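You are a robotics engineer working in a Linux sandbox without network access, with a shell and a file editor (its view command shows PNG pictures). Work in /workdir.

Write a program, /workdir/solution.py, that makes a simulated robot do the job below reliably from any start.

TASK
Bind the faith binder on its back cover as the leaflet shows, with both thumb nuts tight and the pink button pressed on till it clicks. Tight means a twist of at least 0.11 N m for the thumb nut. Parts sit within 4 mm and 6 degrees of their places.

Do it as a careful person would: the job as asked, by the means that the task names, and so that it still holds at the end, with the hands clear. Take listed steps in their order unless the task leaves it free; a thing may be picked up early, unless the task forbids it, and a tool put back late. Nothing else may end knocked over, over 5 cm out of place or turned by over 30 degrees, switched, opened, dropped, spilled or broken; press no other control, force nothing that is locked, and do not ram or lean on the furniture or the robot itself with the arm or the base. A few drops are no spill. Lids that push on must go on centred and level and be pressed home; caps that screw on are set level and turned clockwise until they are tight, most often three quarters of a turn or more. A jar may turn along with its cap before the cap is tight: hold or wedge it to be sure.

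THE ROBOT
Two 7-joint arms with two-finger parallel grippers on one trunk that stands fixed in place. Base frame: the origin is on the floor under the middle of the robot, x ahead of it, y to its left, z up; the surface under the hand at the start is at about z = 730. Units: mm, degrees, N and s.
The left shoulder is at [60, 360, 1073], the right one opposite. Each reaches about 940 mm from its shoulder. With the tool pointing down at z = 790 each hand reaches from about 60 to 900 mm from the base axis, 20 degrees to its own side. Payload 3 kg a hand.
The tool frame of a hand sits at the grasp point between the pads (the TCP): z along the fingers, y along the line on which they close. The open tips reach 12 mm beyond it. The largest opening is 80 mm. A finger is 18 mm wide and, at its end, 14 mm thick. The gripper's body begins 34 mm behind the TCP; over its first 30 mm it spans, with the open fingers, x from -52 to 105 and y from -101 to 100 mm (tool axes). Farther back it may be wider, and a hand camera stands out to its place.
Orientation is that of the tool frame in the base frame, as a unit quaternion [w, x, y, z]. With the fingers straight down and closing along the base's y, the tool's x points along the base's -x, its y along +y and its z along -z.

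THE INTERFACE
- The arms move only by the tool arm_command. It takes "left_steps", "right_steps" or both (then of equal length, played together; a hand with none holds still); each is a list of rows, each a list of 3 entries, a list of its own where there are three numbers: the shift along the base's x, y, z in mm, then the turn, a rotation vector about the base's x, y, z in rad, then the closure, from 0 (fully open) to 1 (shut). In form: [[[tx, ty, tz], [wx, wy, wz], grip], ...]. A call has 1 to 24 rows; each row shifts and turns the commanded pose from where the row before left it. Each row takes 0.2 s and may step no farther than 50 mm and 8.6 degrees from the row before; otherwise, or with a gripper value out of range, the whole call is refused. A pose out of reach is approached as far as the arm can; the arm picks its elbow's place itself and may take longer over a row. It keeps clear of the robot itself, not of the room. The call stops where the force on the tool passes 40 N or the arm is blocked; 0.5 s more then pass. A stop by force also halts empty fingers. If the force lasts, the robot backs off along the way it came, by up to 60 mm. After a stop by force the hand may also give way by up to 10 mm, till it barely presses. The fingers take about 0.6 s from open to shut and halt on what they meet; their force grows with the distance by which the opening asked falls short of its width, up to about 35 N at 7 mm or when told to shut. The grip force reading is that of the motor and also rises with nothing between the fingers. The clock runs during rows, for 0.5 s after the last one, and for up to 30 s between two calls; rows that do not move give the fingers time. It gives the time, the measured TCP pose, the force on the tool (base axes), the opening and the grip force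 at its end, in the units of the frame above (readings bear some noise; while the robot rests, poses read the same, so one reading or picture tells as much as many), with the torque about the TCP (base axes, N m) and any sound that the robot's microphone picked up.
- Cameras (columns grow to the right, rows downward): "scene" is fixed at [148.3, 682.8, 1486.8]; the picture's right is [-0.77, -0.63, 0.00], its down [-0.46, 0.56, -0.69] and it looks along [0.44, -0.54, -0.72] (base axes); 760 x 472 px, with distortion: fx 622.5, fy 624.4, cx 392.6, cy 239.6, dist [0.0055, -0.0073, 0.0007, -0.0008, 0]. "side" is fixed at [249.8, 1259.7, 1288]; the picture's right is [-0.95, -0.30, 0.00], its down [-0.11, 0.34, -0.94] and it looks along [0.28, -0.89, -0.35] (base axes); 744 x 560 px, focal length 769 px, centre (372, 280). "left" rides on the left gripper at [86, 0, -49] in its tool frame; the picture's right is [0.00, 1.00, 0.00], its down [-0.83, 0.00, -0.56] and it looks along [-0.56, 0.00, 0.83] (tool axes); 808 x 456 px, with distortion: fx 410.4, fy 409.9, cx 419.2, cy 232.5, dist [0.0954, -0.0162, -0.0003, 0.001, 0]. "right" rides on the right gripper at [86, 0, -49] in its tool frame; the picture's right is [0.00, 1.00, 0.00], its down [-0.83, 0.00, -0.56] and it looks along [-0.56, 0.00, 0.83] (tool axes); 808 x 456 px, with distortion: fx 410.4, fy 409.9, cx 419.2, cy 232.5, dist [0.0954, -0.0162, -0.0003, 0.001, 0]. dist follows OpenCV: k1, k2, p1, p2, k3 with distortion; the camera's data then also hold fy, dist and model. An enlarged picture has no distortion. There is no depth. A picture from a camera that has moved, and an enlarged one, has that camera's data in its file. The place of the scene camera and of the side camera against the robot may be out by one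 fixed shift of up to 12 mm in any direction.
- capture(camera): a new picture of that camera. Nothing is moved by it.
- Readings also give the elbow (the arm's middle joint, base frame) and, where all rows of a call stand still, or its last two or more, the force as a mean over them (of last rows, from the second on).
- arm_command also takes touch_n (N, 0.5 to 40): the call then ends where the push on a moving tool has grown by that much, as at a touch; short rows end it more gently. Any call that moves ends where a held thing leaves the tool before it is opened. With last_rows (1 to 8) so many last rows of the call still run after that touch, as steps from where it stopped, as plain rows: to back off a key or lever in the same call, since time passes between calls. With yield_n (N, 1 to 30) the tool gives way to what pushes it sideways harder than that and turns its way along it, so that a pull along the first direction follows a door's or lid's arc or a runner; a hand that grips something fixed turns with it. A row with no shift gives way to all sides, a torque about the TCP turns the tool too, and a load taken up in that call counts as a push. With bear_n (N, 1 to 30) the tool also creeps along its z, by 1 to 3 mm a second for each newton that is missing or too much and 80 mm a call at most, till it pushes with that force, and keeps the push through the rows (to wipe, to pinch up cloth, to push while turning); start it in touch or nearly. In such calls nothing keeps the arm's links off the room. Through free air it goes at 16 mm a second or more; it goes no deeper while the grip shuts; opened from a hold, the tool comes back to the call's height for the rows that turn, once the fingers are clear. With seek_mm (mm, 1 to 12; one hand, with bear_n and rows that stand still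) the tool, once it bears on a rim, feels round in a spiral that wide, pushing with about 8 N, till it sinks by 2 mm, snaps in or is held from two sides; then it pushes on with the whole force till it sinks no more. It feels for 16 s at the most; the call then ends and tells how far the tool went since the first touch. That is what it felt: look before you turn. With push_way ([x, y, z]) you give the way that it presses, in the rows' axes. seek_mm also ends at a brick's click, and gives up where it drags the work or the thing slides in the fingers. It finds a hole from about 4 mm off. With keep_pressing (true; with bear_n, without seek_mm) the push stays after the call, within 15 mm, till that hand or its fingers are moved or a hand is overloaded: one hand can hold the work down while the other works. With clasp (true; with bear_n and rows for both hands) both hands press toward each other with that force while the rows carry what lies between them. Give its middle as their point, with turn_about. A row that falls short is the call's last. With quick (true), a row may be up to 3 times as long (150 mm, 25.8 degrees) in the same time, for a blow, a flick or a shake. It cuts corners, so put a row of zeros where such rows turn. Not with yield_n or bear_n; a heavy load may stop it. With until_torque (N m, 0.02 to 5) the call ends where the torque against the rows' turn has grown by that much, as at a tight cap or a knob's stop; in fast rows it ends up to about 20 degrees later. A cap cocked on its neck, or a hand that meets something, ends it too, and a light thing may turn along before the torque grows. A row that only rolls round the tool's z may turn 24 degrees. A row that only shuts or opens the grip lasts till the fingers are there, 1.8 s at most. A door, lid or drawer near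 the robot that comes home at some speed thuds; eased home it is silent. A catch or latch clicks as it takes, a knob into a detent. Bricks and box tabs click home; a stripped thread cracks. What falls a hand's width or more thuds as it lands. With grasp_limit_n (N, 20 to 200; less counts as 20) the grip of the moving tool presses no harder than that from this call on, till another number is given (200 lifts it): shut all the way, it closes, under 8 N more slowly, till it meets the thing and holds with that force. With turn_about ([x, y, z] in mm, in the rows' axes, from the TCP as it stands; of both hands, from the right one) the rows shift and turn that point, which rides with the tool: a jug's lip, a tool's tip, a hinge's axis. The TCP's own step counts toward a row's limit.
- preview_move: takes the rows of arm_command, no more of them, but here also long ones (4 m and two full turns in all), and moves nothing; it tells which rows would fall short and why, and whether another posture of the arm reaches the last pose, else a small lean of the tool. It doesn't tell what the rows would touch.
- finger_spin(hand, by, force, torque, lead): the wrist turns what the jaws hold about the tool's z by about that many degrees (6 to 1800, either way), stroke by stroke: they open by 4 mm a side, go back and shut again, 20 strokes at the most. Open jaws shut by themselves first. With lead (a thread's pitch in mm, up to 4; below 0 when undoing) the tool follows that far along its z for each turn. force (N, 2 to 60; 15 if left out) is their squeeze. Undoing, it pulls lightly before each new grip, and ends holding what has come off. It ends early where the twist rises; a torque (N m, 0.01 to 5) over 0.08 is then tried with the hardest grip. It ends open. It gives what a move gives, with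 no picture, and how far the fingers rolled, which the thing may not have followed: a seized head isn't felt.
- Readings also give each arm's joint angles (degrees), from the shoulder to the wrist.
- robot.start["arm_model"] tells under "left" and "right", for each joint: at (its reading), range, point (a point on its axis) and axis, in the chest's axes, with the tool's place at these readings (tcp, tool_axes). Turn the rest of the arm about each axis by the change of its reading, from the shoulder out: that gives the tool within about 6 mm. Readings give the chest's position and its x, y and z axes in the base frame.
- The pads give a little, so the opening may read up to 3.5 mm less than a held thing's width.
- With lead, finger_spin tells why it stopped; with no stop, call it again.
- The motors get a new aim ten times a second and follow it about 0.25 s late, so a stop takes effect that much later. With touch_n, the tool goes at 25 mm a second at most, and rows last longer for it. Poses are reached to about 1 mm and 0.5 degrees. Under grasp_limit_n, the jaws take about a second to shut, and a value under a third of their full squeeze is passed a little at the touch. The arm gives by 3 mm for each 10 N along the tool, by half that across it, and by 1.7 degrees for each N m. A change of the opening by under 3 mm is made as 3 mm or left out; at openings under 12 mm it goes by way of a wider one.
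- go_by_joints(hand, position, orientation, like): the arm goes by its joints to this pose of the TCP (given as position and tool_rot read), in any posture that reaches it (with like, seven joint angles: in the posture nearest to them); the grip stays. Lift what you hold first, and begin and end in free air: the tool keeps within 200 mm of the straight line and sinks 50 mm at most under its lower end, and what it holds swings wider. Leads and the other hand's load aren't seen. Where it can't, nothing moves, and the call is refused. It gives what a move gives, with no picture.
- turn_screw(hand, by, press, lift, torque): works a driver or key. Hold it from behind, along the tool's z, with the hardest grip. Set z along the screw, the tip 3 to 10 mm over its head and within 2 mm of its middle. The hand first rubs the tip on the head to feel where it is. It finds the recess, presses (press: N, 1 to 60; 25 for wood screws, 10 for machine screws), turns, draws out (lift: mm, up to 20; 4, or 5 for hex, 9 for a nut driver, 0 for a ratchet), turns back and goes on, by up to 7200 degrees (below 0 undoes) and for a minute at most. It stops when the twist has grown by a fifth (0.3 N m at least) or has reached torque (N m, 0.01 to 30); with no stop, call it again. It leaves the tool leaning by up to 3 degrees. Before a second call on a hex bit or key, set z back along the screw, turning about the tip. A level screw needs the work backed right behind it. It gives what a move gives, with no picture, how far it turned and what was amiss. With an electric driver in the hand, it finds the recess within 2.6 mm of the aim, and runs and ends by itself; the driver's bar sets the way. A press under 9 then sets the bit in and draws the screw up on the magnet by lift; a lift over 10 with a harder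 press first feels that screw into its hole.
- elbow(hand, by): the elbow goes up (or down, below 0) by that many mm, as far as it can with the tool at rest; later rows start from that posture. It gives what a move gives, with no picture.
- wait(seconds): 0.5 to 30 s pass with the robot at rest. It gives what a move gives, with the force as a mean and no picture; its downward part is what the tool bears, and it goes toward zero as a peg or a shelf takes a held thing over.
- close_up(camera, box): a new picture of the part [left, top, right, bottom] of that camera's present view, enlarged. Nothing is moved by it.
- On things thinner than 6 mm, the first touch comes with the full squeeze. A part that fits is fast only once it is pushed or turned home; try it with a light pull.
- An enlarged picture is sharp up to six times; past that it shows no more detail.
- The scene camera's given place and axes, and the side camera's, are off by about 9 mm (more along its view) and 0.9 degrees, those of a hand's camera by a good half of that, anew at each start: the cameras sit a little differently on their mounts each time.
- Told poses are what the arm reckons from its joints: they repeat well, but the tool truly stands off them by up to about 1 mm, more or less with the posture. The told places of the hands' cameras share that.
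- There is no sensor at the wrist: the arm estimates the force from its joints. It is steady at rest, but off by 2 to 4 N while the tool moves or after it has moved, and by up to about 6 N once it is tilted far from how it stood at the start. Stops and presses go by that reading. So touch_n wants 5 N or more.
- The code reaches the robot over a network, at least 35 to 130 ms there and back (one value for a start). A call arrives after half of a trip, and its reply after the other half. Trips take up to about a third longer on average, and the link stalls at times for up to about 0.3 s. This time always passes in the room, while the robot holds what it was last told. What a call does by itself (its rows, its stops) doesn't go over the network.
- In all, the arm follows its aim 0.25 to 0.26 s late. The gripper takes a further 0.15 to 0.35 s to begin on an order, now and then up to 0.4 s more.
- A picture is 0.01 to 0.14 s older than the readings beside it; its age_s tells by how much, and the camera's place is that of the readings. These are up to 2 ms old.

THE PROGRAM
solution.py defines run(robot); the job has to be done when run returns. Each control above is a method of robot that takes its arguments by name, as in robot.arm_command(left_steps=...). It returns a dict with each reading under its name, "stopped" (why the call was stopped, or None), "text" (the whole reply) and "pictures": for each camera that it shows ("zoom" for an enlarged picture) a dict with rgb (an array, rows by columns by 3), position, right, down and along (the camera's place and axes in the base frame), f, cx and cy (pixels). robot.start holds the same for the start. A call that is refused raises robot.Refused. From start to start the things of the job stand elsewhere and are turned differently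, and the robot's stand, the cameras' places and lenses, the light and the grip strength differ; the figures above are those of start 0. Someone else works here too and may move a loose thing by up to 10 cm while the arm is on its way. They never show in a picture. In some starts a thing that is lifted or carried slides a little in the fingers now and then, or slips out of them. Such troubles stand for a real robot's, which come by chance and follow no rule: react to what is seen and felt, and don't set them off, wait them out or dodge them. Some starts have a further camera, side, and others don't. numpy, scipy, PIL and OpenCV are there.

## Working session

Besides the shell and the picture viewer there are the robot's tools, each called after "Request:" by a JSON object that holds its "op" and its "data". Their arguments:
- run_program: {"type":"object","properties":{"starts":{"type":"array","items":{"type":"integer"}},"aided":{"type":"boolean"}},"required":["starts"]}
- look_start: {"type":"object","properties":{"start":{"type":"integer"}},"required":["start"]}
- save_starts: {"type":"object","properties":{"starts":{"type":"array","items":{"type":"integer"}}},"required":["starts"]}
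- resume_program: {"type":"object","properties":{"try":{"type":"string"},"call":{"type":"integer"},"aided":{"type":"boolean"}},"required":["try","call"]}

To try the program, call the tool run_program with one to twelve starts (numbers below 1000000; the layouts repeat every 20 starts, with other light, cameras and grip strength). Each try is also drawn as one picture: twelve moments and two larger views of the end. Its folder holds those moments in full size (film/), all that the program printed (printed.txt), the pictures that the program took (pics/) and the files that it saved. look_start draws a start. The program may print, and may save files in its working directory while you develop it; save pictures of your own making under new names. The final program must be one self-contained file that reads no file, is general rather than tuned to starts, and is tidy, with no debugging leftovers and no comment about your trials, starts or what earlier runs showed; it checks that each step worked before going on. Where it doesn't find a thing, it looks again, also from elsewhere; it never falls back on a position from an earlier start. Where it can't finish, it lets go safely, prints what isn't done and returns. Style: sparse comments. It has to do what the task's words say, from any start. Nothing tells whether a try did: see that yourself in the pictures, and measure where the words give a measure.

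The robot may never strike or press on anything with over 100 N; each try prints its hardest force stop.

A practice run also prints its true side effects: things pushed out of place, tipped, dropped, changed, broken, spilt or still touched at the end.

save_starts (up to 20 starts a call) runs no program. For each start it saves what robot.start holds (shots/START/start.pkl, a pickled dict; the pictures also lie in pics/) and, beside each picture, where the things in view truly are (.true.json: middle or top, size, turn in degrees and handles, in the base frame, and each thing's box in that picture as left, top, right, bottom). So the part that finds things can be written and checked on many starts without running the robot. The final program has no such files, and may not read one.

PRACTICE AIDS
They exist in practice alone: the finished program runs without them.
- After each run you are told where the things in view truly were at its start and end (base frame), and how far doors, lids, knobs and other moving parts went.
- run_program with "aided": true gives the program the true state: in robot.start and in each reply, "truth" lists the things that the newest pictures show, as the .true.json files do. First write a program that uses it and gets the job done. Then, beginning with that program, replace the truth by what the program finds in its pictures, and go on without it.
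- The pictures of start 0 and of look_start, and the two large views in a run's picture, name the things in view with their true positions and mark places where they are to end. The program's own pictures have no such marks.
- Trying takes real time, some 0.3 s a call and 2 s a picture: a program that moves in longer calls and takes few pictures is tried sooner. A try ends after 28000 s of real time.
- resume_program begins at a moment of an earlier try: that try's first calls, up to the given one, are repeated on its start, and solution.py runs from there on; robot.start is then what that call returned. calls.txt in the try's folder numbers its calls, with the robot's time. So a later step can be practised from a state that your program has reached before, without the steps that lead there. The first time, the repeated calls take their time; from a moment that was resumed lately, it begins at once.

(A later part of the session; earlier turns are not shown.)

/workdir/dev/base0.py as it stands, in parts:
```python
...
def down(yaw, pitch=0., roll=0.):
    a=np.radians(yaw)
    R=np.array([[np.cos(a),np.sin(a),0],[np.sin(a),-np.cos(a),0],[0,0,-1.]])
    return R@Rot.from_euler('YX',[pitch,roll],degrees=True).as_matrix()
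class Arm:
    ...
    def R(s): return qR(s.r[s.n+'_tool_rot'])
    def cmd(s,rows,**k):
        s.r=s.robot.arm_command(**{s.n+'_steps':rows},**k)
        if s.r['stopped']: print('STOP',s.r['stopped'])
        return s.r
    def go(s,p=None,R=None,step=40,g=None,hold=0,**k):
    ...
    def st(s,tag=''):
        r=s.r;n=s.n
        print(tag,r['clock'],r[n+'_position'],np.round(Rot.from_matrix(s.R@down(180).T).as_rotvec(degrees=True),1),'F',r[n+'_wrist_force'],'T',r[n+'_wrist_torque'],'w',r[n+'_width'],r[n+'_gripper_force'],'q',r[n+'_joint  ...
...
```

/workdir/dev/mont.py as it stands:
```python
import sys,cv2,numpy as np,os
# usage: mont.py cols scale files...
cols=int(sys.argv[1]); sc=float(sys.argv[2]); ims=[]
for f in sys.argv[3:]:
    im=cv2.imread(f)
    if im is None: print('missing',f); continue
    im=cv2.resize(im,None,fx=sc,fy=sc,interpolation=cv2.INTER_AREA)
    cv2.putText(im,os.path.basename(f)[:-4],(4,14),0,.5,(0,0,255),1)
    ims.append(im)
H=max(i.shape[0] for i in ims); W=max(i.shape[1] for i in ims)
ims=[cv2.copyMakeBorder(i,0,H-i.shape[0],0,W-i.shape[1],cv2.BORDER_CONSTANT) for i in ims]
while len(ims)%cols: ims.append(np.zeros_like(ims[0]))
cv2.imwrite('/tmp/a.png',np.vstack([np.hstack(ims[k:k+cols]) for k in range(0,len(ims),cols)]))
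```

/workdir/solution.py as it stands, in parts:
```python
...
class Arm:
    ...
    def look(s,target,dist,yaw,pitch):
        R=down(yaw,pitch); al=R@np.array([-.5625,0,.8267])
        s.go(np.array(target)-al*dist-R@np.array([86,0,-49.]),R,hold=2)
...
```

View /tmp/b.png

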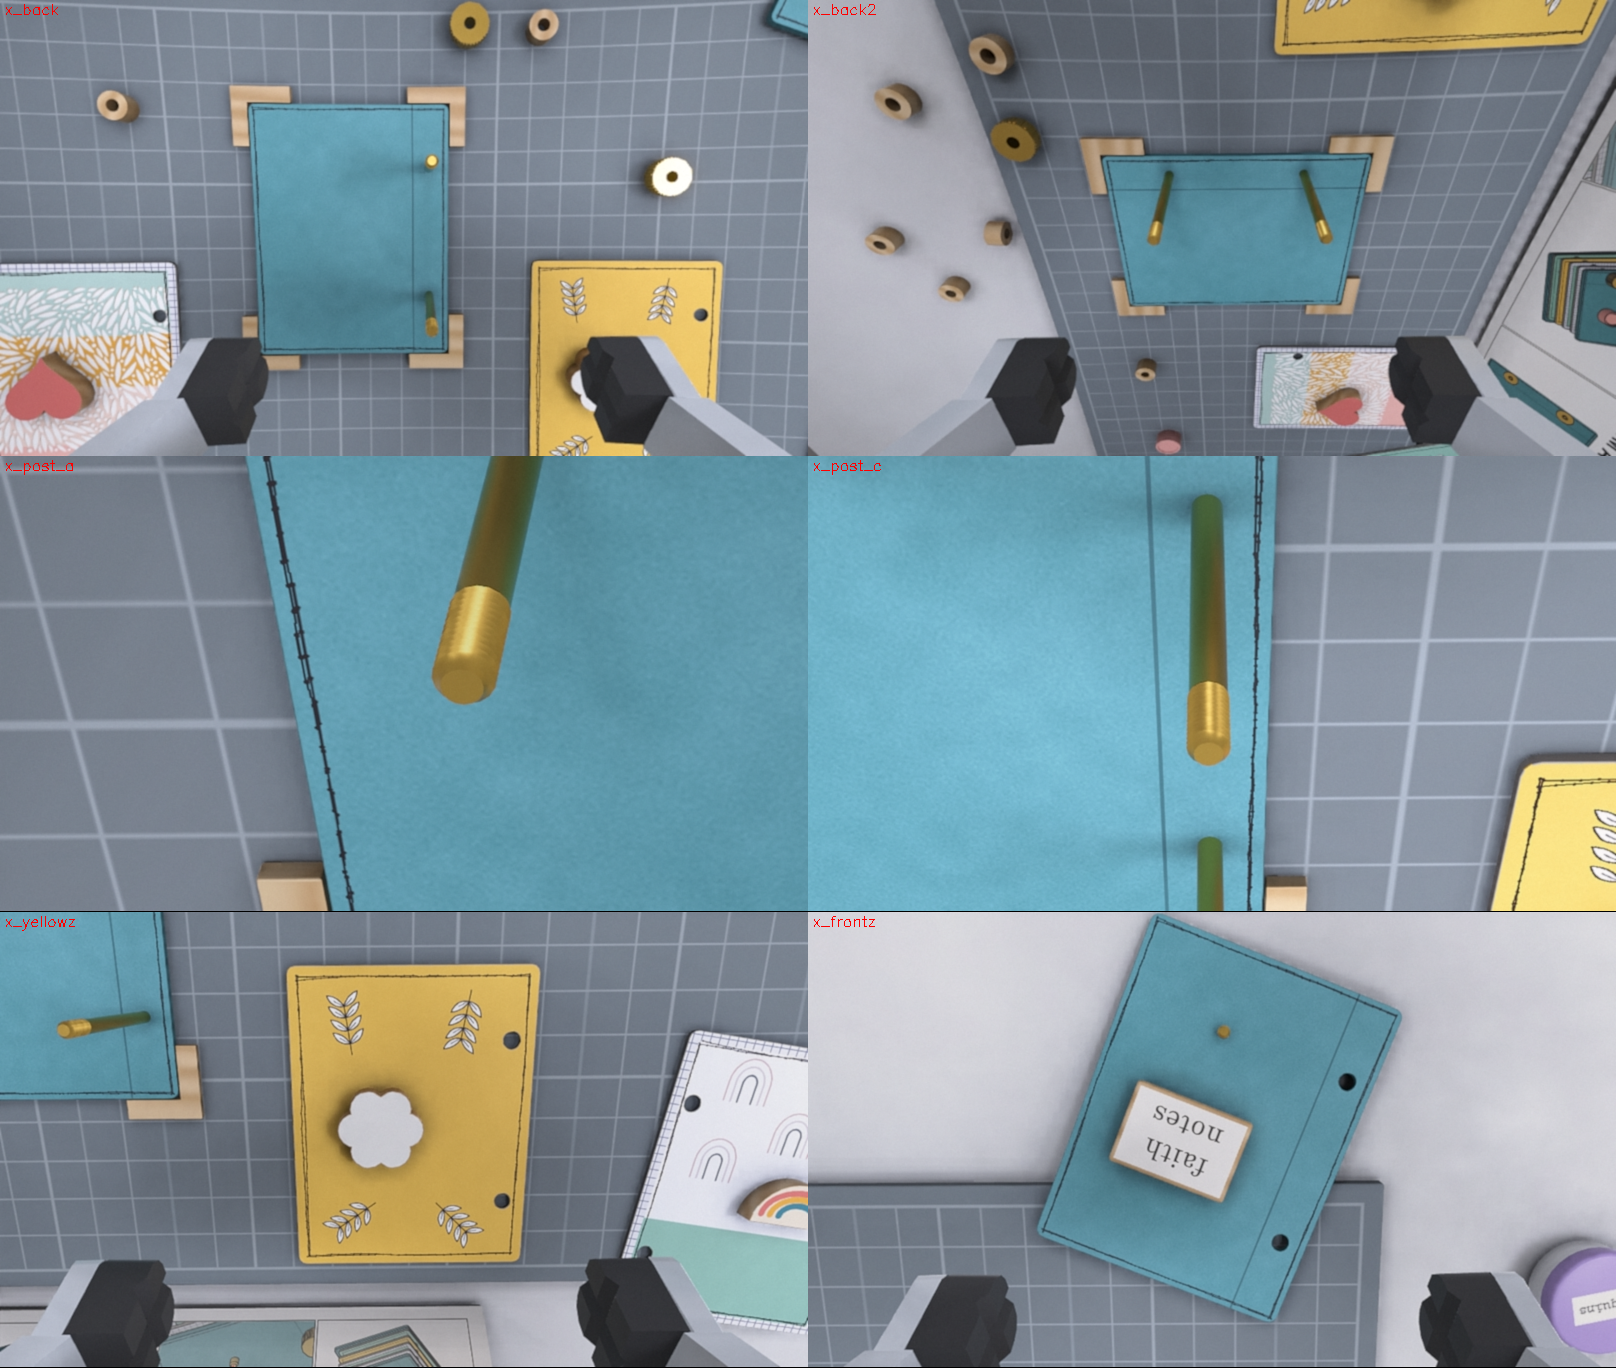

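View /tmp/a.png

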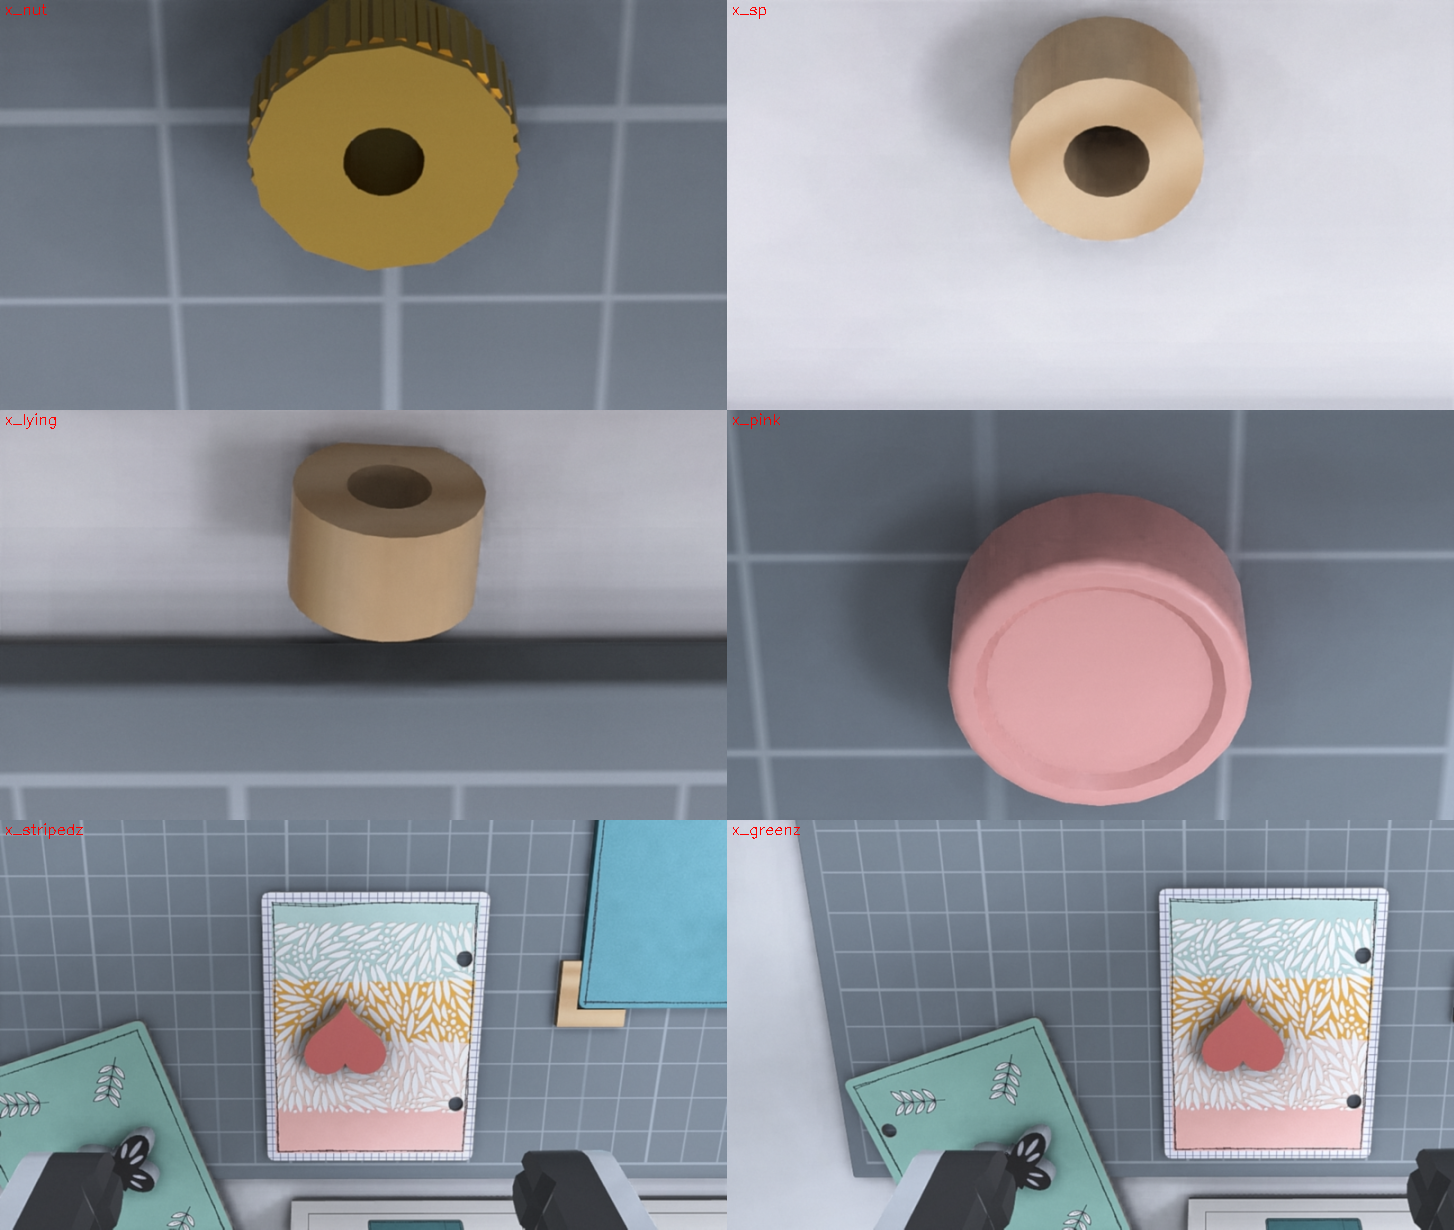

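```bash
cd /workdir; python3 dev/mont.py 4 .48 $(for i in $(seq 0 19); do if [ $((i%2)) = 0 ]; then echo shots/$i/pics/000_left.png; else echo shots/$i/pics/000_right.png; fi; done); python3 - <<'EOF'
import json
for i in range(0,20,3):
    c=json.load(open(f'/workdir/shots/{i}/pics/000_left.json')); print({k:c.get(k) for k in ('f','fy','cx','cy','dist','model','age_s')})
import pickle,numpy as np
from scipy.spatial.transform import Rotation as Rot
for i in range(0,20,4):
    s=pickle.load(open(f'/workdir/shots/{i}/start.pkl','rb'))
    for h in ('left','right'):
        p=s['pictures'][h]; q=s[h+'_tool_rot']; R=Rot.from_quat([*q[1:],q[0]]).as_matrix()
        print(i,h,np.round(R.T@(p['position']-np.array(s[h+'_position'])),1),np.round(R.T@p['along'],4),np.round(R.T@p['right'],4))
print(p.keys())
EOF
```

```text
{'f': 410.4, 'fy': 409.9, 'cx': 419.2, 'cy': 232.5, 'dist': [0.0954, -0.0162, -0.0003, 0.001, 0], 'model': 'radial', 'age_s': 0.02}
{'f': 410.4, 'fy': 409.9, 'cx': 419.2, 'cy': 232.5, 'dist': [0.0954, -0.0162, -0.0003, 0.001, 0], 'model': 'radial', 'age_s': 0.092}
{'f': 410.4, 'fy': 409.9, 'cx': 419.2, 'cy': 232.5, 'dist': [0.0954, -0.0162, -0.0003, 0.001, 0], 'model': 'radial', 'age_s': 0.097}
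{'f': 410.4, 'fy': 409.9, 'cx': 419.2, 'cy': 232.5, 'dist': [0.0954, -0.0162, -0.0003, 0.001, 0], 'model': 'radial', 'age_s': 0.018}
{'f': 410.4, 'fy': 409.9, 'cx': 419.2, 'cy': 232.5, 'dist': [0.0954, -0.0162, -0.0003, 0.001, 0], 'model': 'radial', 'age_s': 0.128}
{'f': 410.4, 'fy': 409.9, 'cx': 419.2, 'cy': 232.5, 'dist': [0.0954, -0.0162, -0.0003, 0.001, 0], 'model': 'radial', 'age_s': 0.11}
{'f': 410.4, 'fy': 409.9, 'cx': 419.2, 'cy': 232.5, 'dist': [0.0954, -0.0162, -0.0003, 0.001, 0], 'model': 'radial', 'age_s': 0.104}
0 left [ 86.4  -0.5 -48.9] [-5.625e-01 -6.000e-04  8.267e-01] [-8.e-04  1.e+00  2.e-04]
0 right [ 86.2   0.  -49.3] [-0.5626  0.      0.8267] [-8.e-04  1.e+00 -5.e-04]
4 left [ 86.8  -0.2 -48.7] [-5.641e-01  7.000e-04  8.257e-01] [1.6e-03 1.0e+00 2.0e-04]
4 right [ 86.2   0.1 -49.6] [-0.5633  0.0011  0.8263] [ 2.e-03  1.e+00 -1.e-04]
8 left [ 86.1   0.7 -49. ] [-5.618e-01 -6.000e-04  8.273e-01] [1.e-04 1.e+00 8.e-04]
8 right [ 89.6   0.4 -47. ] [-0.5616 -0.0014  0.8274] [-1.5e-03  1.0e+00  8.0e-04]
12 left [ 85.6   0.2 -49.1] [-5.630e-01 -1.000e-04  8.265e-01] [-0.002   1.     -0.0012]
12 right [ 85.5  -0.1 -49.4] [-5.640e-01  1.000e-04  8.258e-01] [-0.0013  1.     -0.001 ]
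16 left [ 86.    0.6 -48.9] [-0.5624  0.001   0.8268] [ 1.4e-03  1.0e+00 -1.0e-04]
16 right [ 85.7   0.2 -49.2] [-0.5626  0.0012  0.8268] [ 1.6e-03  1.0e+00 -4.0e-04]
dict_keys(['position', 'right', 'down', 'along', 'f', 'cx', 'cy', 'fy', 'dist', 'model', 'age_s', 'rgb'])
```

View /tmp/a.png

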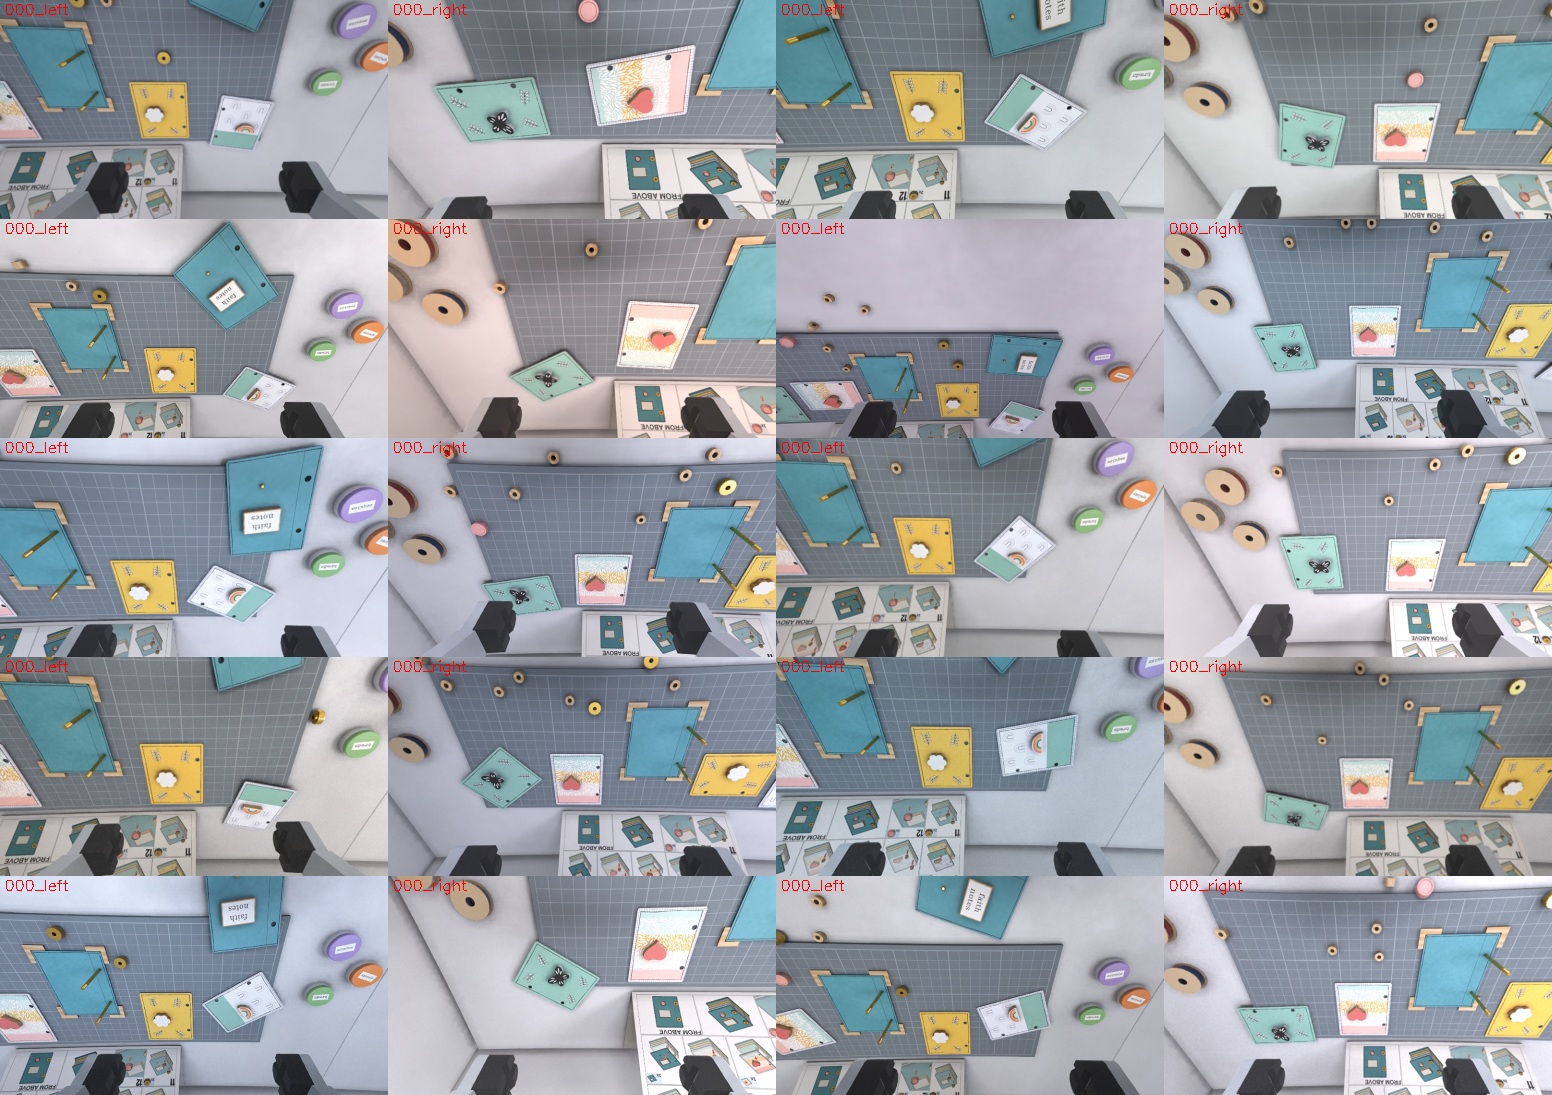

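```bash
cd /workdir; cat dev/base0.py > solution.py; cat >> solution.py <<'EOF'
def run(robot):
    L=Arm(robot,'left'); Rr=Arm(robot,'right')
    Rr.go([450,-400,1000])
    r=robot.preview_move(left_steps=[[[100,-200,-200],[0,0,0],0],[[0,0,0],[0,0,-3.0],0],[[0,0,0],[0,0,-2.0],0],[[300,0,0],[0,0,0],0]])
    print(r)
    L.go([640,80,860],down(90),hold=2); L.st('arrive')
    def cam():
        pic=robot.close_up(camera='left',box=[0,0,808,456])['pictures']['zoom']
        print('    cam',np.round(pic['position'],2),np.round(pic['along'],4),'rel',np.round(L.R.T@(pic['position']-L.p),2),pic['f'],pic['cx'],pic['cy'],pic['rgb'].shape)
    cam()
    for k in range(2):
        L.r=robot.wait(seconds=1); L.st('wait'); cam()
    for k in range(3):
        L.cmd([[[0,0,0],[0,0,0],0]]); L.st('zero'); cam()
    for d in ([.5,0,0],[.5,0,0],[.5,0,0],[-.5,0,0],[-.5,0,0],[0,.3,0],[0,.3,0],[0,0,-10],[0,0,10],[0,0,40],[0,0,-40]):
        L.cmd([[d,[0,0,0],0]]); L.st(str(d)); cam()
    L.r=robot.wait(seconds=1); L.st('wait'); cam()
EOF
```

```text
(no output)
```

Request:
{"op": "run_program", "data": {"starts": [0]}}

```text
start 0: the program ran to its end; ended at 25 s after 38 calls; force stops 0; side effects: none; picture: runs/005_start0/film.png
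truly, at the start (base frame, mm): green album page middle [857.0, -287.0, 744.0], turned 109.0 degrees; wooden spacer middle [611.0, -102.0, 743.0], turned 16.0 degrees; wooden spacer middle [566.0, 143.0, 743.0], turned 40.0 degrees; yellow album page middle [777.0, 200.0, 744.0], turned -90.0 degrees; wooden spacer middle [506.0, 117.0, 735.0], turned 165.0 degrees; wooden spacer middle [458.0, 27.0, 735.0], turned -7.0 degrees; rainbow album page middle [815.0, 373.0, 744.0], turned 81.0 degrees; wooden spacer middle [530.0, 33.0, 737.0], turned -94.0 degrees; wooden spacer middle [415.0, -245.0, 735.0], turned -88.0 degrees; striped album page middle [777.0, -136.0, 744.0], turned -90.0 degrees; wooden spacer middle [484.0, -16.0, 735.0], turned 179.0 degrees; wooden spacer middle [572.0, -256.0, 743.0], turned 89.0 degrees; front cover middle [516.0, 351.0, 743.0], turned -112.0 degrees; thumb nut middle [652.0, 219.0, 744.0], turned 113.0 degrees; thumb nut middle [565.0, 101.0, 744.0], turned 94.0 degrees; pink cover button middle [621.0, -211.0, 743.0], turned 75.0 degrees
truly, at the end (base frame, mm): green album page middle [857.0, -287.0, 744.0], turned 109.0 degrees; wooden spacer middle [611.0, -102.0, 743.0], turned 16.0 degrees; wooden spacer middle [566.0, 143.0, 743.0], turned 40.0 degrees; yellow album page middle [777.0, 200.0, 744.0], turned -90.0 degrees; wooden spacer middle [506.0, 117.0, 735.0], turned 165.0 degrees; wooden spacer middle [458.0, 27.0, 735.0], turned -7.0 degrees; rainbow album page middle [815.0, 373.0, 744.0], turned 81.0 degrees; wooden spacer middle [530.0, 33.0, 737.0], turned -94.0 degrees; wooden spacer middle [415.0, -245.0, 735.0], turned -88.0 degrees; striped album page middle [777.0, -136.0, 744.0], turned -90.0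 degrees; wooden spacer middle [484.0, -16.0, 735.0], turned 179.0 degrees; wooden spacer middle [572.0, -256.0, 743.0], turned 89.0 degrees; front cover middle [516.0, 351.0, 743.0], turned -112.0 degrees; thumb nut middle [652.0, 219.0, 744.0], turned 113.0 degrees; thumb nut middle [565.0, 101.0, 744.0], turned 94.0 degrees; pink cover button middle [621.0, -211.0, 743.0], turned 75.0 degrees
85.87  -0.61 -48.68] 420.2 414.2 231.7 (455, 808, 3)
[-0.5, 0, 0] 15.7 [641.1, 79.4, 860.4] [  0.1  -0.  -89.9] F [-0.2, 0.6, 0.5] T [-0.15, -0.09, 0.08] w 80.1 0.0 q [10.5, 33.5, 16.5, 105.3, -13.3, 43.1, -55.7]
    cam [640.4 165.2 909.2] [ 0.0021 -0.5605 -0.8282] rel [ 85.87  -0.51 -48.68] 420.2 414.2 231.7 (455, 808, 3)
[-0.5, 0, 0] 16.7 [640.3, 78.9, 860.4] [  0.1  -0.  -89.9] F [-0.7, 0.9, 0.9] T [-0.17, -0.13, -0.09] w 80.1 0.0 q [10.6, 33.4, 16.5, 105.4, -13.3, 43.1, -55.6]
    cam [639.7 164.4 909.3] [ 0.002  -0.5607 -0.828 ] rel [ 85.57  -0.41 -48.78] 420.2 414.2 231.7 (455, 808, 3)
[0, 0.3, 0] 17.7 [639.7, 79.7, 860.2] [  0.1  -0.  -89.9] F [-1.3, 0.9, 0.3] T [-0.16, -0.19, -0.08] w 80.1 0.0 q [10.5, 33.3, 16.5, 105.6, -13.3, 43.0, -55.6]
    cam [639.1 165.5 909.2] [ 0.0021 -0.5606 -0.8281] rel [ 85.87  -0.41 -48.88] 420.2 414.2 231.7 (455, 808, 3)
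[0, 0.3, 0] 18.7 [639.8, 79.7, 860.3] [  0.1  -0.  -89.9] F [-1.3, 0.8, 0.2] T [-0.16, -0.19, -0.08] w 80.1 0.0 q [10.5, 33.3, 16.5, 105.6, -13.3, 43.0, -55.6]
    cam [639.1 165.4 909.2] [ 0.0021 -0.5606 -0.8281] rel [ 85.77  -0.51 -48.78] 420.2 414.2 231.7 (455, 808, 3)
[0, 0, -10] 19.7 [639.9, 79.5, 850.3] [  0.1  -0.  -89.9] F [-0.5, 1.4, 0.6] T [-0.14, -0.1, -0.17] w 80.1 0.1 q [10.8, 34.4, 16.2, 105.5, -13.7, 42.1, -55.4]
    cam [639.5 165.1 899.2] [ 0.0017 -0.5604 -0.8281] rel [ 85.67  -0.21 -48.78] 420.2 414.2 231.7 (455, 808, 3)
[0, 0, 10] 20.7 [639.7, 79.9, 860.6] [  0.1   0.1 -89.8] F [-0.4, 0.3, -0.2] T [-0.09, -0.03, -0.12] w 80.1 0.1 q [10.5, 33.2, 16.5, 105.7, -13.3, 43.0, -55.6]
    cam [639.  165.4 909.8] [ 0.0021 -0.5609 -0.8278] rel [ 85.64  -0.46 -48.96] 420.2 414.2 231.7 (455, 808, 3)
[0, 0, 40] 21.6 [639.9, 79.6, 900.5] [  0.1   0.1 -89.9] F [-0.2, 0.2, 0.4] T [0.08, 0.07, -0.19] w 80.1 0.0 q [9.7, 29.3, 17.7, 105.4, -11.8, 47.1, -56.6]
    cam [639.1 165.5 950.3] [ 0.0025 -0.5607 -0.8281] rel [ 86.04  -0.68 -49.56] 420.2 414.2 231.7 (455, 808, 3)
[0, 0, -40] 22.8 [640.0, 79.8, 860.4] [  0.1   0.1 -89.9] F [-0.5, 0.3, -0.3] T [-0.06, -0.09, -0.12] w 80.1 0.1 q [10.4, 33.3, 16.6, 105.6, -13.4, 43.1, -55.6]
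    cam [639.3 165.4 909.4] [ 0.0025 -0.5606 -0.8281] rel [ 85.74  -0.58 -48.76] 420.2 414.2 231.7 (455, 808, 3)
wait 24.5 [640.0, 79.8, 860.7] [  0.1   0.1 -89.9] F [-0.4, 0.1, 0.1] T [-0.05, -0.09, -0.12] w 80.1 0.1 q [10.4, 33.3, 16.6, 105.6, -13.4, 43.0, -55.6]
    cam [639.4 165.5 909.5] [ 0.0024 -0.5607 -0.8281] rel [ 85.84  -0.48 -48.56] 420.2 414.2 231.7 (455, 808, 3)
```

```bash
cd /workdir; sed 's/ q \[.*//' runs/005_start0/printed.txt | cut -c1-900
```

```text
{'stopped': None, 'text': 'left hand would fall short: row 3, 4 (row 3: joint 7 at its end (1 is at the shoulder); short by 0.0 mm and 22.0 degrees; no clear posture reaches the last pose from here)', 'left hand would fall short': 'row 3, 4 (row 3: joint 7 at its end (1 is at the shoulder); short by 0.0 mm and 22.0 degrees; no clear posture reaches the last pose from here)', 'pictures': {}}
arrive 5.4 [639.8, 79.6, 860.1] [  0.1  -0.  -89.9] F [0.0, 1.1, 0.2] T [-0.13, -0.11, -0.04] w 80.1 0.0
    cam [639.3 165.2 909.1] [ 0.0019 -0.5606 -0.828 ] rel [ 85.67  -0.31 -48.88] 420.2 414.2 231.7 (455, 808, 3)
wait 7.2 [639.8, 79.7, 860.2] [  0.1  -0.  -89.9] F [0.1, 1.1, 0.0] T [-0.12, -0.1, -0.01] w 80.1 0.0
    cam [639.3 165.2 909.1] [ 0.002  -0.5607 -0.828 ] rel [ 85.57  -0.31 -48.78] 420.2 414.2 231.7 (455, 808, 3)
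wait 8.9 [639.8, 79.8, 860.2] [  0.1  -0.  -89.9] F [0.2, 1.1, 0.1] T [-0.12, -0.12, -0.02] w 80.1 0.0
    cam [639.3 165.2 909.1] [ 0.002  -0.5608 -0.828 ] rel [ 85.47  -0.31 -48.78] 420.2 414.2 231.7 (455, 808, 3)
zero 9.9 [639.8, 79.7, 860.2] [  0.1  -0.  -89.9] F [0.1, 1.1, 0.1] T [-0.14, -0.12, -0.03] w 80.1 0.1
    cam [639.3 165.2 909.1] [ 0.002  -0.5607 -0.828 ] rel [ 85.57  -0.31 -48.78] 420.2 414.2 231.7 (455, 808, 3)
zero 10.9 [639.8, 79.7, 860.2] [  0.1  -0.  -89.9] F [0.1, 1.1, 0.2] T [-0.13, -0.12, 0.0] w 80.1 0.0
    cam [639.3 165.2 909.2] [ 0.0021 -0.5608 -0.828 ] rel [ 85.57  -0.31 -48.88] 420.2 414.2 231.7 (455, 808, 3)
zero 11.8 [639.8, 79.7, 860.2] [  0.1  -0.  -89.9] F [0.1, 1.2, 0.1] T [-0.14, -0.12, -0.04] w 80.1 0.1
    cam [639.3 165.2 909.1] [ 0.002  -0.5608 -0.828 ] rel [ 85.57  -0.31 -48.78] 420.2 414.2 231.7 (455, 808, 3)
[0.5, 0, 0] 12.8 [639.8, 79.7, 860.2] [  0.1  -0.  -89.9] F [0.1, 1.1, 0.1] T [-0.12, -0.12, -0.02] w 80.1 0.1
    cam [639.3 165.2 909.1] [ 0.002  -0.5608 -0.828 ] rel [ 85.57  -0.31 -48.78] 420.2 414.2 231.7 (455, 808, 3)
[0.5, 0, 0] 13.8 [640.3, 78.8, 860.4] [  0.1  -0.  -89.9] F [-0.2, 1.1, 0.6] T [-0.18, -0.12, -0.04] w 80.1 0.1
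    cam [639.8 164.5 909.3] [ 0.0021 -0.5607 -0.828 ] rel [ 85.77  -0.31 -48.78] 420.2 414.2 231.7 (455, 808, 3)
[0.5, 0, 0] 14.8 [641.2, 79.5, 860.4] [  0.1  -0.  -89.9] F [-0.2, 0.7, 0.5] T [-0.17, -0.1, 0.06] w 80.1 0.1
    cam [640.4 165.3 909.2] [ 0.0021 -0.5605 -0.8282] rel [ 85.87  -0.61 -48.68] 420.2 414.2 231.7 (455, 808, 3)
[-0.5, 0, 0] 15.7 [641.1, 79.4, 860.4] [  0.1  -0.  -89.9] F [-0.2, 0.6, 0.5] T [-0.15, -0.09, 0.08] w 80.1 0.0
    cam [640.4 165.2 909.2] [ 0.0021 -0.5605 -0.8282] rel [ 85.87  -0.51 -48.68] 420.2 414.2 231.7 (455, 808, 3)
[-0.5, 0, 0] 16.7 [640.3, 78.9, 860.4] [  0.1  -0.  -89.9] F [-0.7, 0.9, 0.9] T [-0.17, -0.13, -0.09] w 80.1 0.0
    cam [639.7 164.4 909.3] [ 0.002  -0.5607 -0.828 ] rel [ 85.57  -0.41 -48.78] 420.2 414.2 231.7 (455, 808, 3)
[0, 0.3, 0] 17.7 [639.7, 79.7, 860.2] [  0.1  -0.  -89.9] F [-1.3, 0.9, 0.3] T [-0.16, -0.19, -0.08] w 80.1 0.0
    cam [639.1 165.5 909.2] [ 0.0021 -0.5606 -0.8281] rel [ 85.87  -0.41 -48.88] 420.2 414.2 231.7 (455, 808, 3)
[0, 0.3, 0] 18.7 [639.8, 79.7, 860.3] [  0.1  -0.  -89.9] F [-1.3, 0.8, 0.2] T [-0.16, -0.19, -0.08] w 80.1 0.0
    cam [639.1 165.4 909.2] [ 0.0021 -0.5606 -0.8281] rel [ 85.77  -0.51 -48.78] 420.2 414.2 231.7 (455, 808, 3)
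[0, 0, -10] 19.7 [639.9, 79.5, 850.3] [  0.1  -0.  -89.9] F [-0.5, 1.4, 0.6] T [-0.14, -0.1, -0.17] w 80.1 0.1
    cam [639.5 165.1 899.2] [ 0.0017 -0.5604 -0.8281] rel [ 85.67  -0.21 -48.78] 420.2 414.2 231.7 (455, 808, 3)
[0, 0, 10] 20.7 [639.7, 79.9, 860.6] [  0.1   0.1 -89.8] F [-0.4, 0.3, -0.2] T [-0.09, -0.03, -0.12] w 80.1 0.1
    cam [639.  165.4 909.8] [ 0.0021 -0.5609 -0.8278] rel [ 85.64  -0.46 -48.96] 420.2 414.2 231.7 (455, 808, 3)
[0, 0, 40] 21.6 [639.9, 79.6, 900.5] [  0.1   0.1 -89.9] F [-0.2, 0.2, 0.4] T [0.08, 0.07, -0.19] w 80.1 0.0
    cam [639.1 165.5 950.3] [ 0.0025 -0.5607 -0.8281] rel [ 86.04  -0.68 -49.56] 420.2 414.2 231.7 (455, 808, 3)
[0, 0, -40] 22.8 [640.0, 79.8, 860.4] [  0.1   0.1 -89.9] F [-0.5, 0.3, -0.3] T [-0.06, -0.09, -0.12] w 80.1 0.1
    cam [639.3 165.4 909.4] [ 0.0025 -0.5606 -0.8281] rel [ 85.74  -0.58 -48.76] 420.2 414.2 231.7 (455, 808, 3)
wait 24.5 [640.0, 79.8, 860.7] [  0.1   0.1 -89.9] F [-0.4, 0.1, 0.1] T [-0.05, -0.09, -0.12] w 80.1 0.1
    cam [639.4 165.5 909.5] [ 0.0024 -0.5607 -0.8281] rel [ 85.84  -0.48 -48.56] 420.2 414.2 231.7 (455, 808, 3)
```

```bash
mkdir -p /workdir/dev/src && cd /workdir
cat > dev/src/a_head.py <<'EOF'
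"""Binds the faith binder: pages and spacers onto the two posts, then cover, thumb nuts and button."""
from dataclasses import dataclass, replace

import cv2
import numpy as np
from scipy import ndimage, optimize
from scipy.spatial.transform import Rotation

TABLE, MAT = 730.0, 738.0
TIP = 12.0
UP = np.array([0.0, 0.0, 1.0])


class Trouble(Exception):
    """A step did not work; it can be tried again after a new look."""


def vec(*v):
    return np.array(v, float)


def unit(v):
    return v / np.linalg.norm(v, axis=-1, keepdims=True)


def norm(v):
    return float(np.linalg.norm(v))


def turn(rotvec):
    return Rotation.from_rotvec(rotvec).as_matrix()


def spin(degrees):
    return turn(UP * np.radians(degrees))


def azimuth(v):
    return float(np.degrees(np.arctan2(v[1], v[0])))


def wrap(degrees):
    return (degrees + 180) % 360 - 180


def lean(axis):
    return float(np.degrees(np.arccos(min(1.0, abs(axis[2])))))


def tool(yaw, pitch=0.0, roll=0.0):
    """Fingers down, camera side toward yaw; a positive pitch lowers the camera side."""
    return spin(yaw) @ np.diag([1.0, -1.0, -1.0]) @ Rotation.from_euler("YX", [pitch, roll], degrees=True).as_matrix()


def angles(R):
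    yaw, pitch, roll = Rotation.from_matrix(R @ np.diag([1.0, -1.0, -1.0])).as_euler("ZYX", degrees=True)
    return vec(yaw, -pitch, roll)


@dataclass
class Pose:
    p: np.ndarray
    R: np.ndarray

    def __matmul__(self, other):
        return Pose(self.p + self.R @ other.p, self.R @ other.R)

    def __call__(self, points):
        return np.asarray(points, float) @ self.R.T + self.p

    def inverse(self):
        return Pose(-self.R.T @ self.p, self.R.T)

    def shifted(self, by):
        return Pose(self.p + by, self.R)

    def nudged(self, step):
        return Pose(self.p + step[:3], turn(step[3:]) @ self.R)
EOF
python3 - <<'EOF'
import sys; sys.path.insert(0,'/workdir/dev/src')
from a_head import *
R=tool(37,20,-9); print(angles(R)); print(tool(180,20)[:,0], tool(180,20)[:,2])
EOF
```

```text
[37. 20. -9.]
[-9.39692621e-01  1.15079156e-16  3.42020143e-01] [-3.42020143e-01  4.18853874e-17 -9.39692621e-01]
```

```bash
cd /workdir && sed -i 's/a positive pitch lowers the camera side/a positive pitch raises the camera side/' dev/src/a_head.py && cat > dev/src/b_view.py <<'EOF'


class View:
    """A pinhole picture with its camera's pose."""

    def __init__(self, picture, fix, gain):
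        axes = np.column_stack([picture[k] for k in ("right", "down", "along")])
        self.told = Pose(np.array(picture["position"], float), Rotation.from_matrix(axes).as_matrix())
        self.camera = self.told @ fix
        self.f, self.centre = picture["f"], vec(picture["cx"], picture["cy"])
        self.raw = np.asarray(picture["rgb"], np.uint8)
        self.rgb = self.raw.astype(np.float32) * gain.astype(np.float32)
        self.size = vec(*self.raw.shape[1::-1])

    def project(self, points):
        local = (np.asarray(points, float) - self.camera.p) @ self.camera.R
        return local[..., :2] / np.maximum(local[..., 2:], 1e-3) * self.f + self.centre

    def ray(self, pixels):
        flat = (np.asarray(pixels, float) - self.centre) / self.f
        return unit(np.concatenate([flat, np.ones_like(flat[..., :1])], -1)) @ self.camera.R.T

    def on_plane(self, pixels, z):
        ray = self.ray(pixels)
        return self.camera.p + ray * (z - self.camera.p[2]) / ray[..., 2:]

    def inside(self, pixels, margin=1):
        return np.all((pixels >= margin) & (pixels <= self.size - 1 - margin), -1)

    def sample(self, pixels, image=None):
        pixels = np.clip(pixels, -1e4, 1e4).astype(np.float32)
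        return cv2.remap(self.rgb if image is None else image, pixels[..., 0], pixels[..., 1], cv2.INTER_LINEAR)

    def scale(self, point):
        """Pixels per mm at a point."""
        return self.f / max(1.0, (point - self.camera.p) @ self.camera.R[:, 2])
EOF
cat > dev/src/c_arm.py <<'EOF'


class Arm:
    def __init__(self, robot, name):
        self.robot, self.name = robot, name
        self.side = 1 if name == "left" else -1
        self.shoulder = vec(*robot.start["chest position"]) + robot.start["arm_model"][name]["point"][0]
        self.fix, self.gain = Pose(np.zeros(3), np.eye(3)), np.ones(3)
        self.lens = robot.start["pictures"][name]
        self.closure = 0.0
        self.read(robot.start)
        self.aim = self.pose
        self.mounts = [self.pose.inverse() @ View(self.lens, self.fix, self.gain).told]

    def read(self, reply):
        w, *xyz = reply[self.name + "_tool_rot"]
        self.pose = Pose(vec(*reply[self.name + "_position"]), Rotation.from_quat([*xyz, w]).as_matrix())
        self.width = reply[self.name + "_width"]
        self.force = vec(*reply[self.name + "_wrist_force"])
        self.reply = reply
        return reply

    @property
    def told_mount(self):
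        mean = Rotation.from_matrix([m.R for m in self.mounts]).mean().as_matrix()
        return Pose(np.mean([m.p for m in self.mounts], 0), mean)

    @property
    def mount(self):
        return self.told_mount @ self.fix

    def wrist(self, pose):
        """How far the wrist is from the shoulder, and about where the last joint stands."""
        flange = pose([0, 0, -207])
        back = self.shoulder - flange
        back[2] += 150
        back = unit(back - back @ pose.R[:, 2] * pose.R[:, 2])
        roll = np.degrees(np.arctan2(back @ pose.R[:, 1], back @ pose.R[:, 0]))
        return norm(flange + 88 * back - self.shoulder), wrap(self.side * roll + 45) - 45

    def slack(self, pose):
        """Margin to the ends of the reach in mm, or to those of the last joint in degrees."""
        reach, roll = self.wrist(pose)
        return min(712 - reach, reach - 260, 108 - roll, roll + 200)

    def unwound(self, pose):
        yaw, pitch, roll = angles(pose.R)
        near = 180 + azimuth(pose.p - self.shoulder) + self.side * self.wrist(pose)[1]
        return vec(near + wrap(yaw - near), pitch, roll)

    def send(self, rows, **options):
        rows = [[list(map(float, shift)), list(map(float, rotvec)), self.closure] for shift, rotvec in rows]
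        for first in range(0, len(rows), 24):
            batch = rows[first:first + 24]
            reply = self.read(self.robot.arm_command(**{self.name + "_steps": batch}, **options))
            for shift, rotvec, _ in batch:
                self.aim = self.aim.nudged(np.r_[shift, rotvec])
            if reply["stopped"] or norm(self.aim.p - self.pose.p) > 3:
                self.aim = self.pose
                break
        return reply

    def rows(self, goal, step):
        first, last = self.unwound(self.aim), self.unwound(goal)
        count = 1 + int(1.25 * max(norm(goal.p - self.aim.p) / step, norm(last - first) / 7.5))
        share = np.linspace(0, 1, count + 1)
        share = (share + share ** 2 * (3 - 2 * share)) / 2
        path = [Pose(self.aim.p + s * (goal.p - self.aim.p), tool(*(first + s * (last - first)))) for s in share]
        return [(b.p - a.p, Rotation.from_matrix(b.R @ a.R.T).as_rotvec()) for a, b in zip(path, path[1:])]

    def move(self, goal, step=45):
        reply = self.send(self.rows(goal, step) + [(np.zeros(3), np.zeros(3))])
        off = Rotation.from_matrix(goal.R @ self.pose.R.T).magnitude()
        if norm(goal.p - self.pose.p) > 4 or off > 0.04:
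            self.aim = self.pose
            raise Trouble(f"the {self.name} arm did not get there ({reply['stopped']})")

    def jaws(self, opening, **options):
        self.closure = float(np.clip(1 - opening / 80, 0, 1))
        return self.send([(np.zeros(3), np.zeros(3))], **options)

    def look(self, point=None, field=None):
        """A picture of the whole view, or of a field that many mm high around a point."""
        size = vec(*self.lens["rgb"].shape[1::-1])
        box = np.r_[0, 0, size]
        if point is not None:
            local = (self.pose @ self.mount).inverse()(point)
            flat = local[:2] / local[2]
            pixel = flat * (1 + self.lens.get("dist", [0])[0] * flat @ flat) * self.lens["f"]
            half = size / 2 * np.clip(field * self.lens["f"] / local[2] / size[1], 1 / 6, 1)
            middle = np.clip(pixel + [self.lens["cx"], self.lens["cy"]], half, size - half)
            box = np.r_[middle - half, middle + half]
        reply = self.robot.close_up(camera=self.name, box=[int(round(v)) for v in box])
        view = View(reply["pictures"]["zoom"], self.fix, self.gain)
        self.mounts.append(self.pose.inverse() @ view.told)
        view.hand, view.opening = view.told @ self.told_mount.inverse(), self.width
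        return view

    def facing(self, point, distance, R):
        """The tool pose at which the camera looks straight at a point."""
        camera = Pose(np.zeros(3), R) @ self.mount
        return Pose(point - camera([0, 0, distance]), R)
EOF
cat > dev/dbg.py <<'EOF'


import pickle as _pk, os as _os
_LOG = []
def _keep(tag, view, **extra):
    ok, buf = cv2.imencode('.png', view.raw)
    _LOG.append(dict(tag=tag, png=buf.tobytes(), p=view.told.p, R=view.told.R, f=view.f, c=view.centre, hand=(view.hand.p, view.hand.R), opening=view.opening, **extra))
def _save(**extra):
    _pk.dump(dict(log=_LOG, **extra), open('log.pkl', 'wb'))
EOF
cat > dev/collect.py <<'EOF'


def run(robot):
    arms = [Arm(robot, 'left'), Arm(robot, 'right')]
    truth = {}
    def note(r):
        for t in r.get('truth', []): truth[(t['name'], tuple(t['centre']))] = t
    note(robot.start)
    orig = robot.close_up
    def cu(**k):
        r = orig(**k); note(r); return r
    class P:
        def __getattr__(s, n): return cu if n == 'close_up' else getattr(robot, n)
    for a in arms: a.robot = P()
    park = lambda a: a.move(Pose(vec(380, a.side * 440, 1020), tool(180)))
    park(arms[1])
    for a in arms:
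        s = a.side
        def shot(tag, pose, *args, **extra):
            try: a.move(pose)
            except Trouble as e: print(tag, e, np.round(pose.p), a.wrist(pose), a.reply[a.name + '_joint angles'])
            v = a.look(*args); _keep(tag, v, arm=a.name, q=a.reply[a.name + '_joint angles'], wrist=a.wrist(a.pose), **extra)
        shot('far', a.facing(vec(740, s * 250, MAT), 430, tool(180, 16)))
        shot('near', a.facing(vec(470, s * 230, MAT), 400, tool(180, 32)))
        spot = vec(640, s * 170, MAT)
        for k, (yaw, pitch) in enumerate(((180, 30), (180 - s * 110, 10), (180 - s * 40, -14), (180 + s * 55, 5))):
            shot('cal%d' % k, a.facing(spot, 280, tool(yaw, pitch)))
        a.move(Pose(vec(420, s * 300, 900), tool(180)))
        for w in (80, 34):
            a.jaws(w); _keep('fingers%d' % w, a.look(), arm=a.name)
        for t in sorted(truth.values(), key=lambda t: t['centre'][1]):
            c = vec(*t['centre'])
            if (c[1] > -40) != (s > 0): continue
            if t['size'][0] < 30:
                if t['tilt'] == 0 and t['name'] == 'wooden spacer' and np.random.rand() < .5: continue
                shot('smallA', a.facing(c, 190, tool(180, 8)), c, 60, thing=t)
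                yaw = 180 + np.random.uniform(-40, 40)
                shot('smallB', Pose(c + [0, 0, 42], tool(yaw, 0)), c, 40, thing=t)
                a.move(a.aim.shifted(UP * 70))
            else:
                for pitch in (20, 10, 0, -10, -20):
                    pose = a.facing(c, 250, tool(180 + azimuth(c - a.shoulder), pitch))
                    if a.slack(pose) > 5: break
                shot('page', pose, c, 210, thing=t)
        park(a)
    _save(truth=list(truth.values()))
EOF
cat dev/src/a_head.py dev/src/b_view.py dev/src/c_arm.py dev/dbg.py dev/collect.py > solution.py
```

```text
(no output)
```

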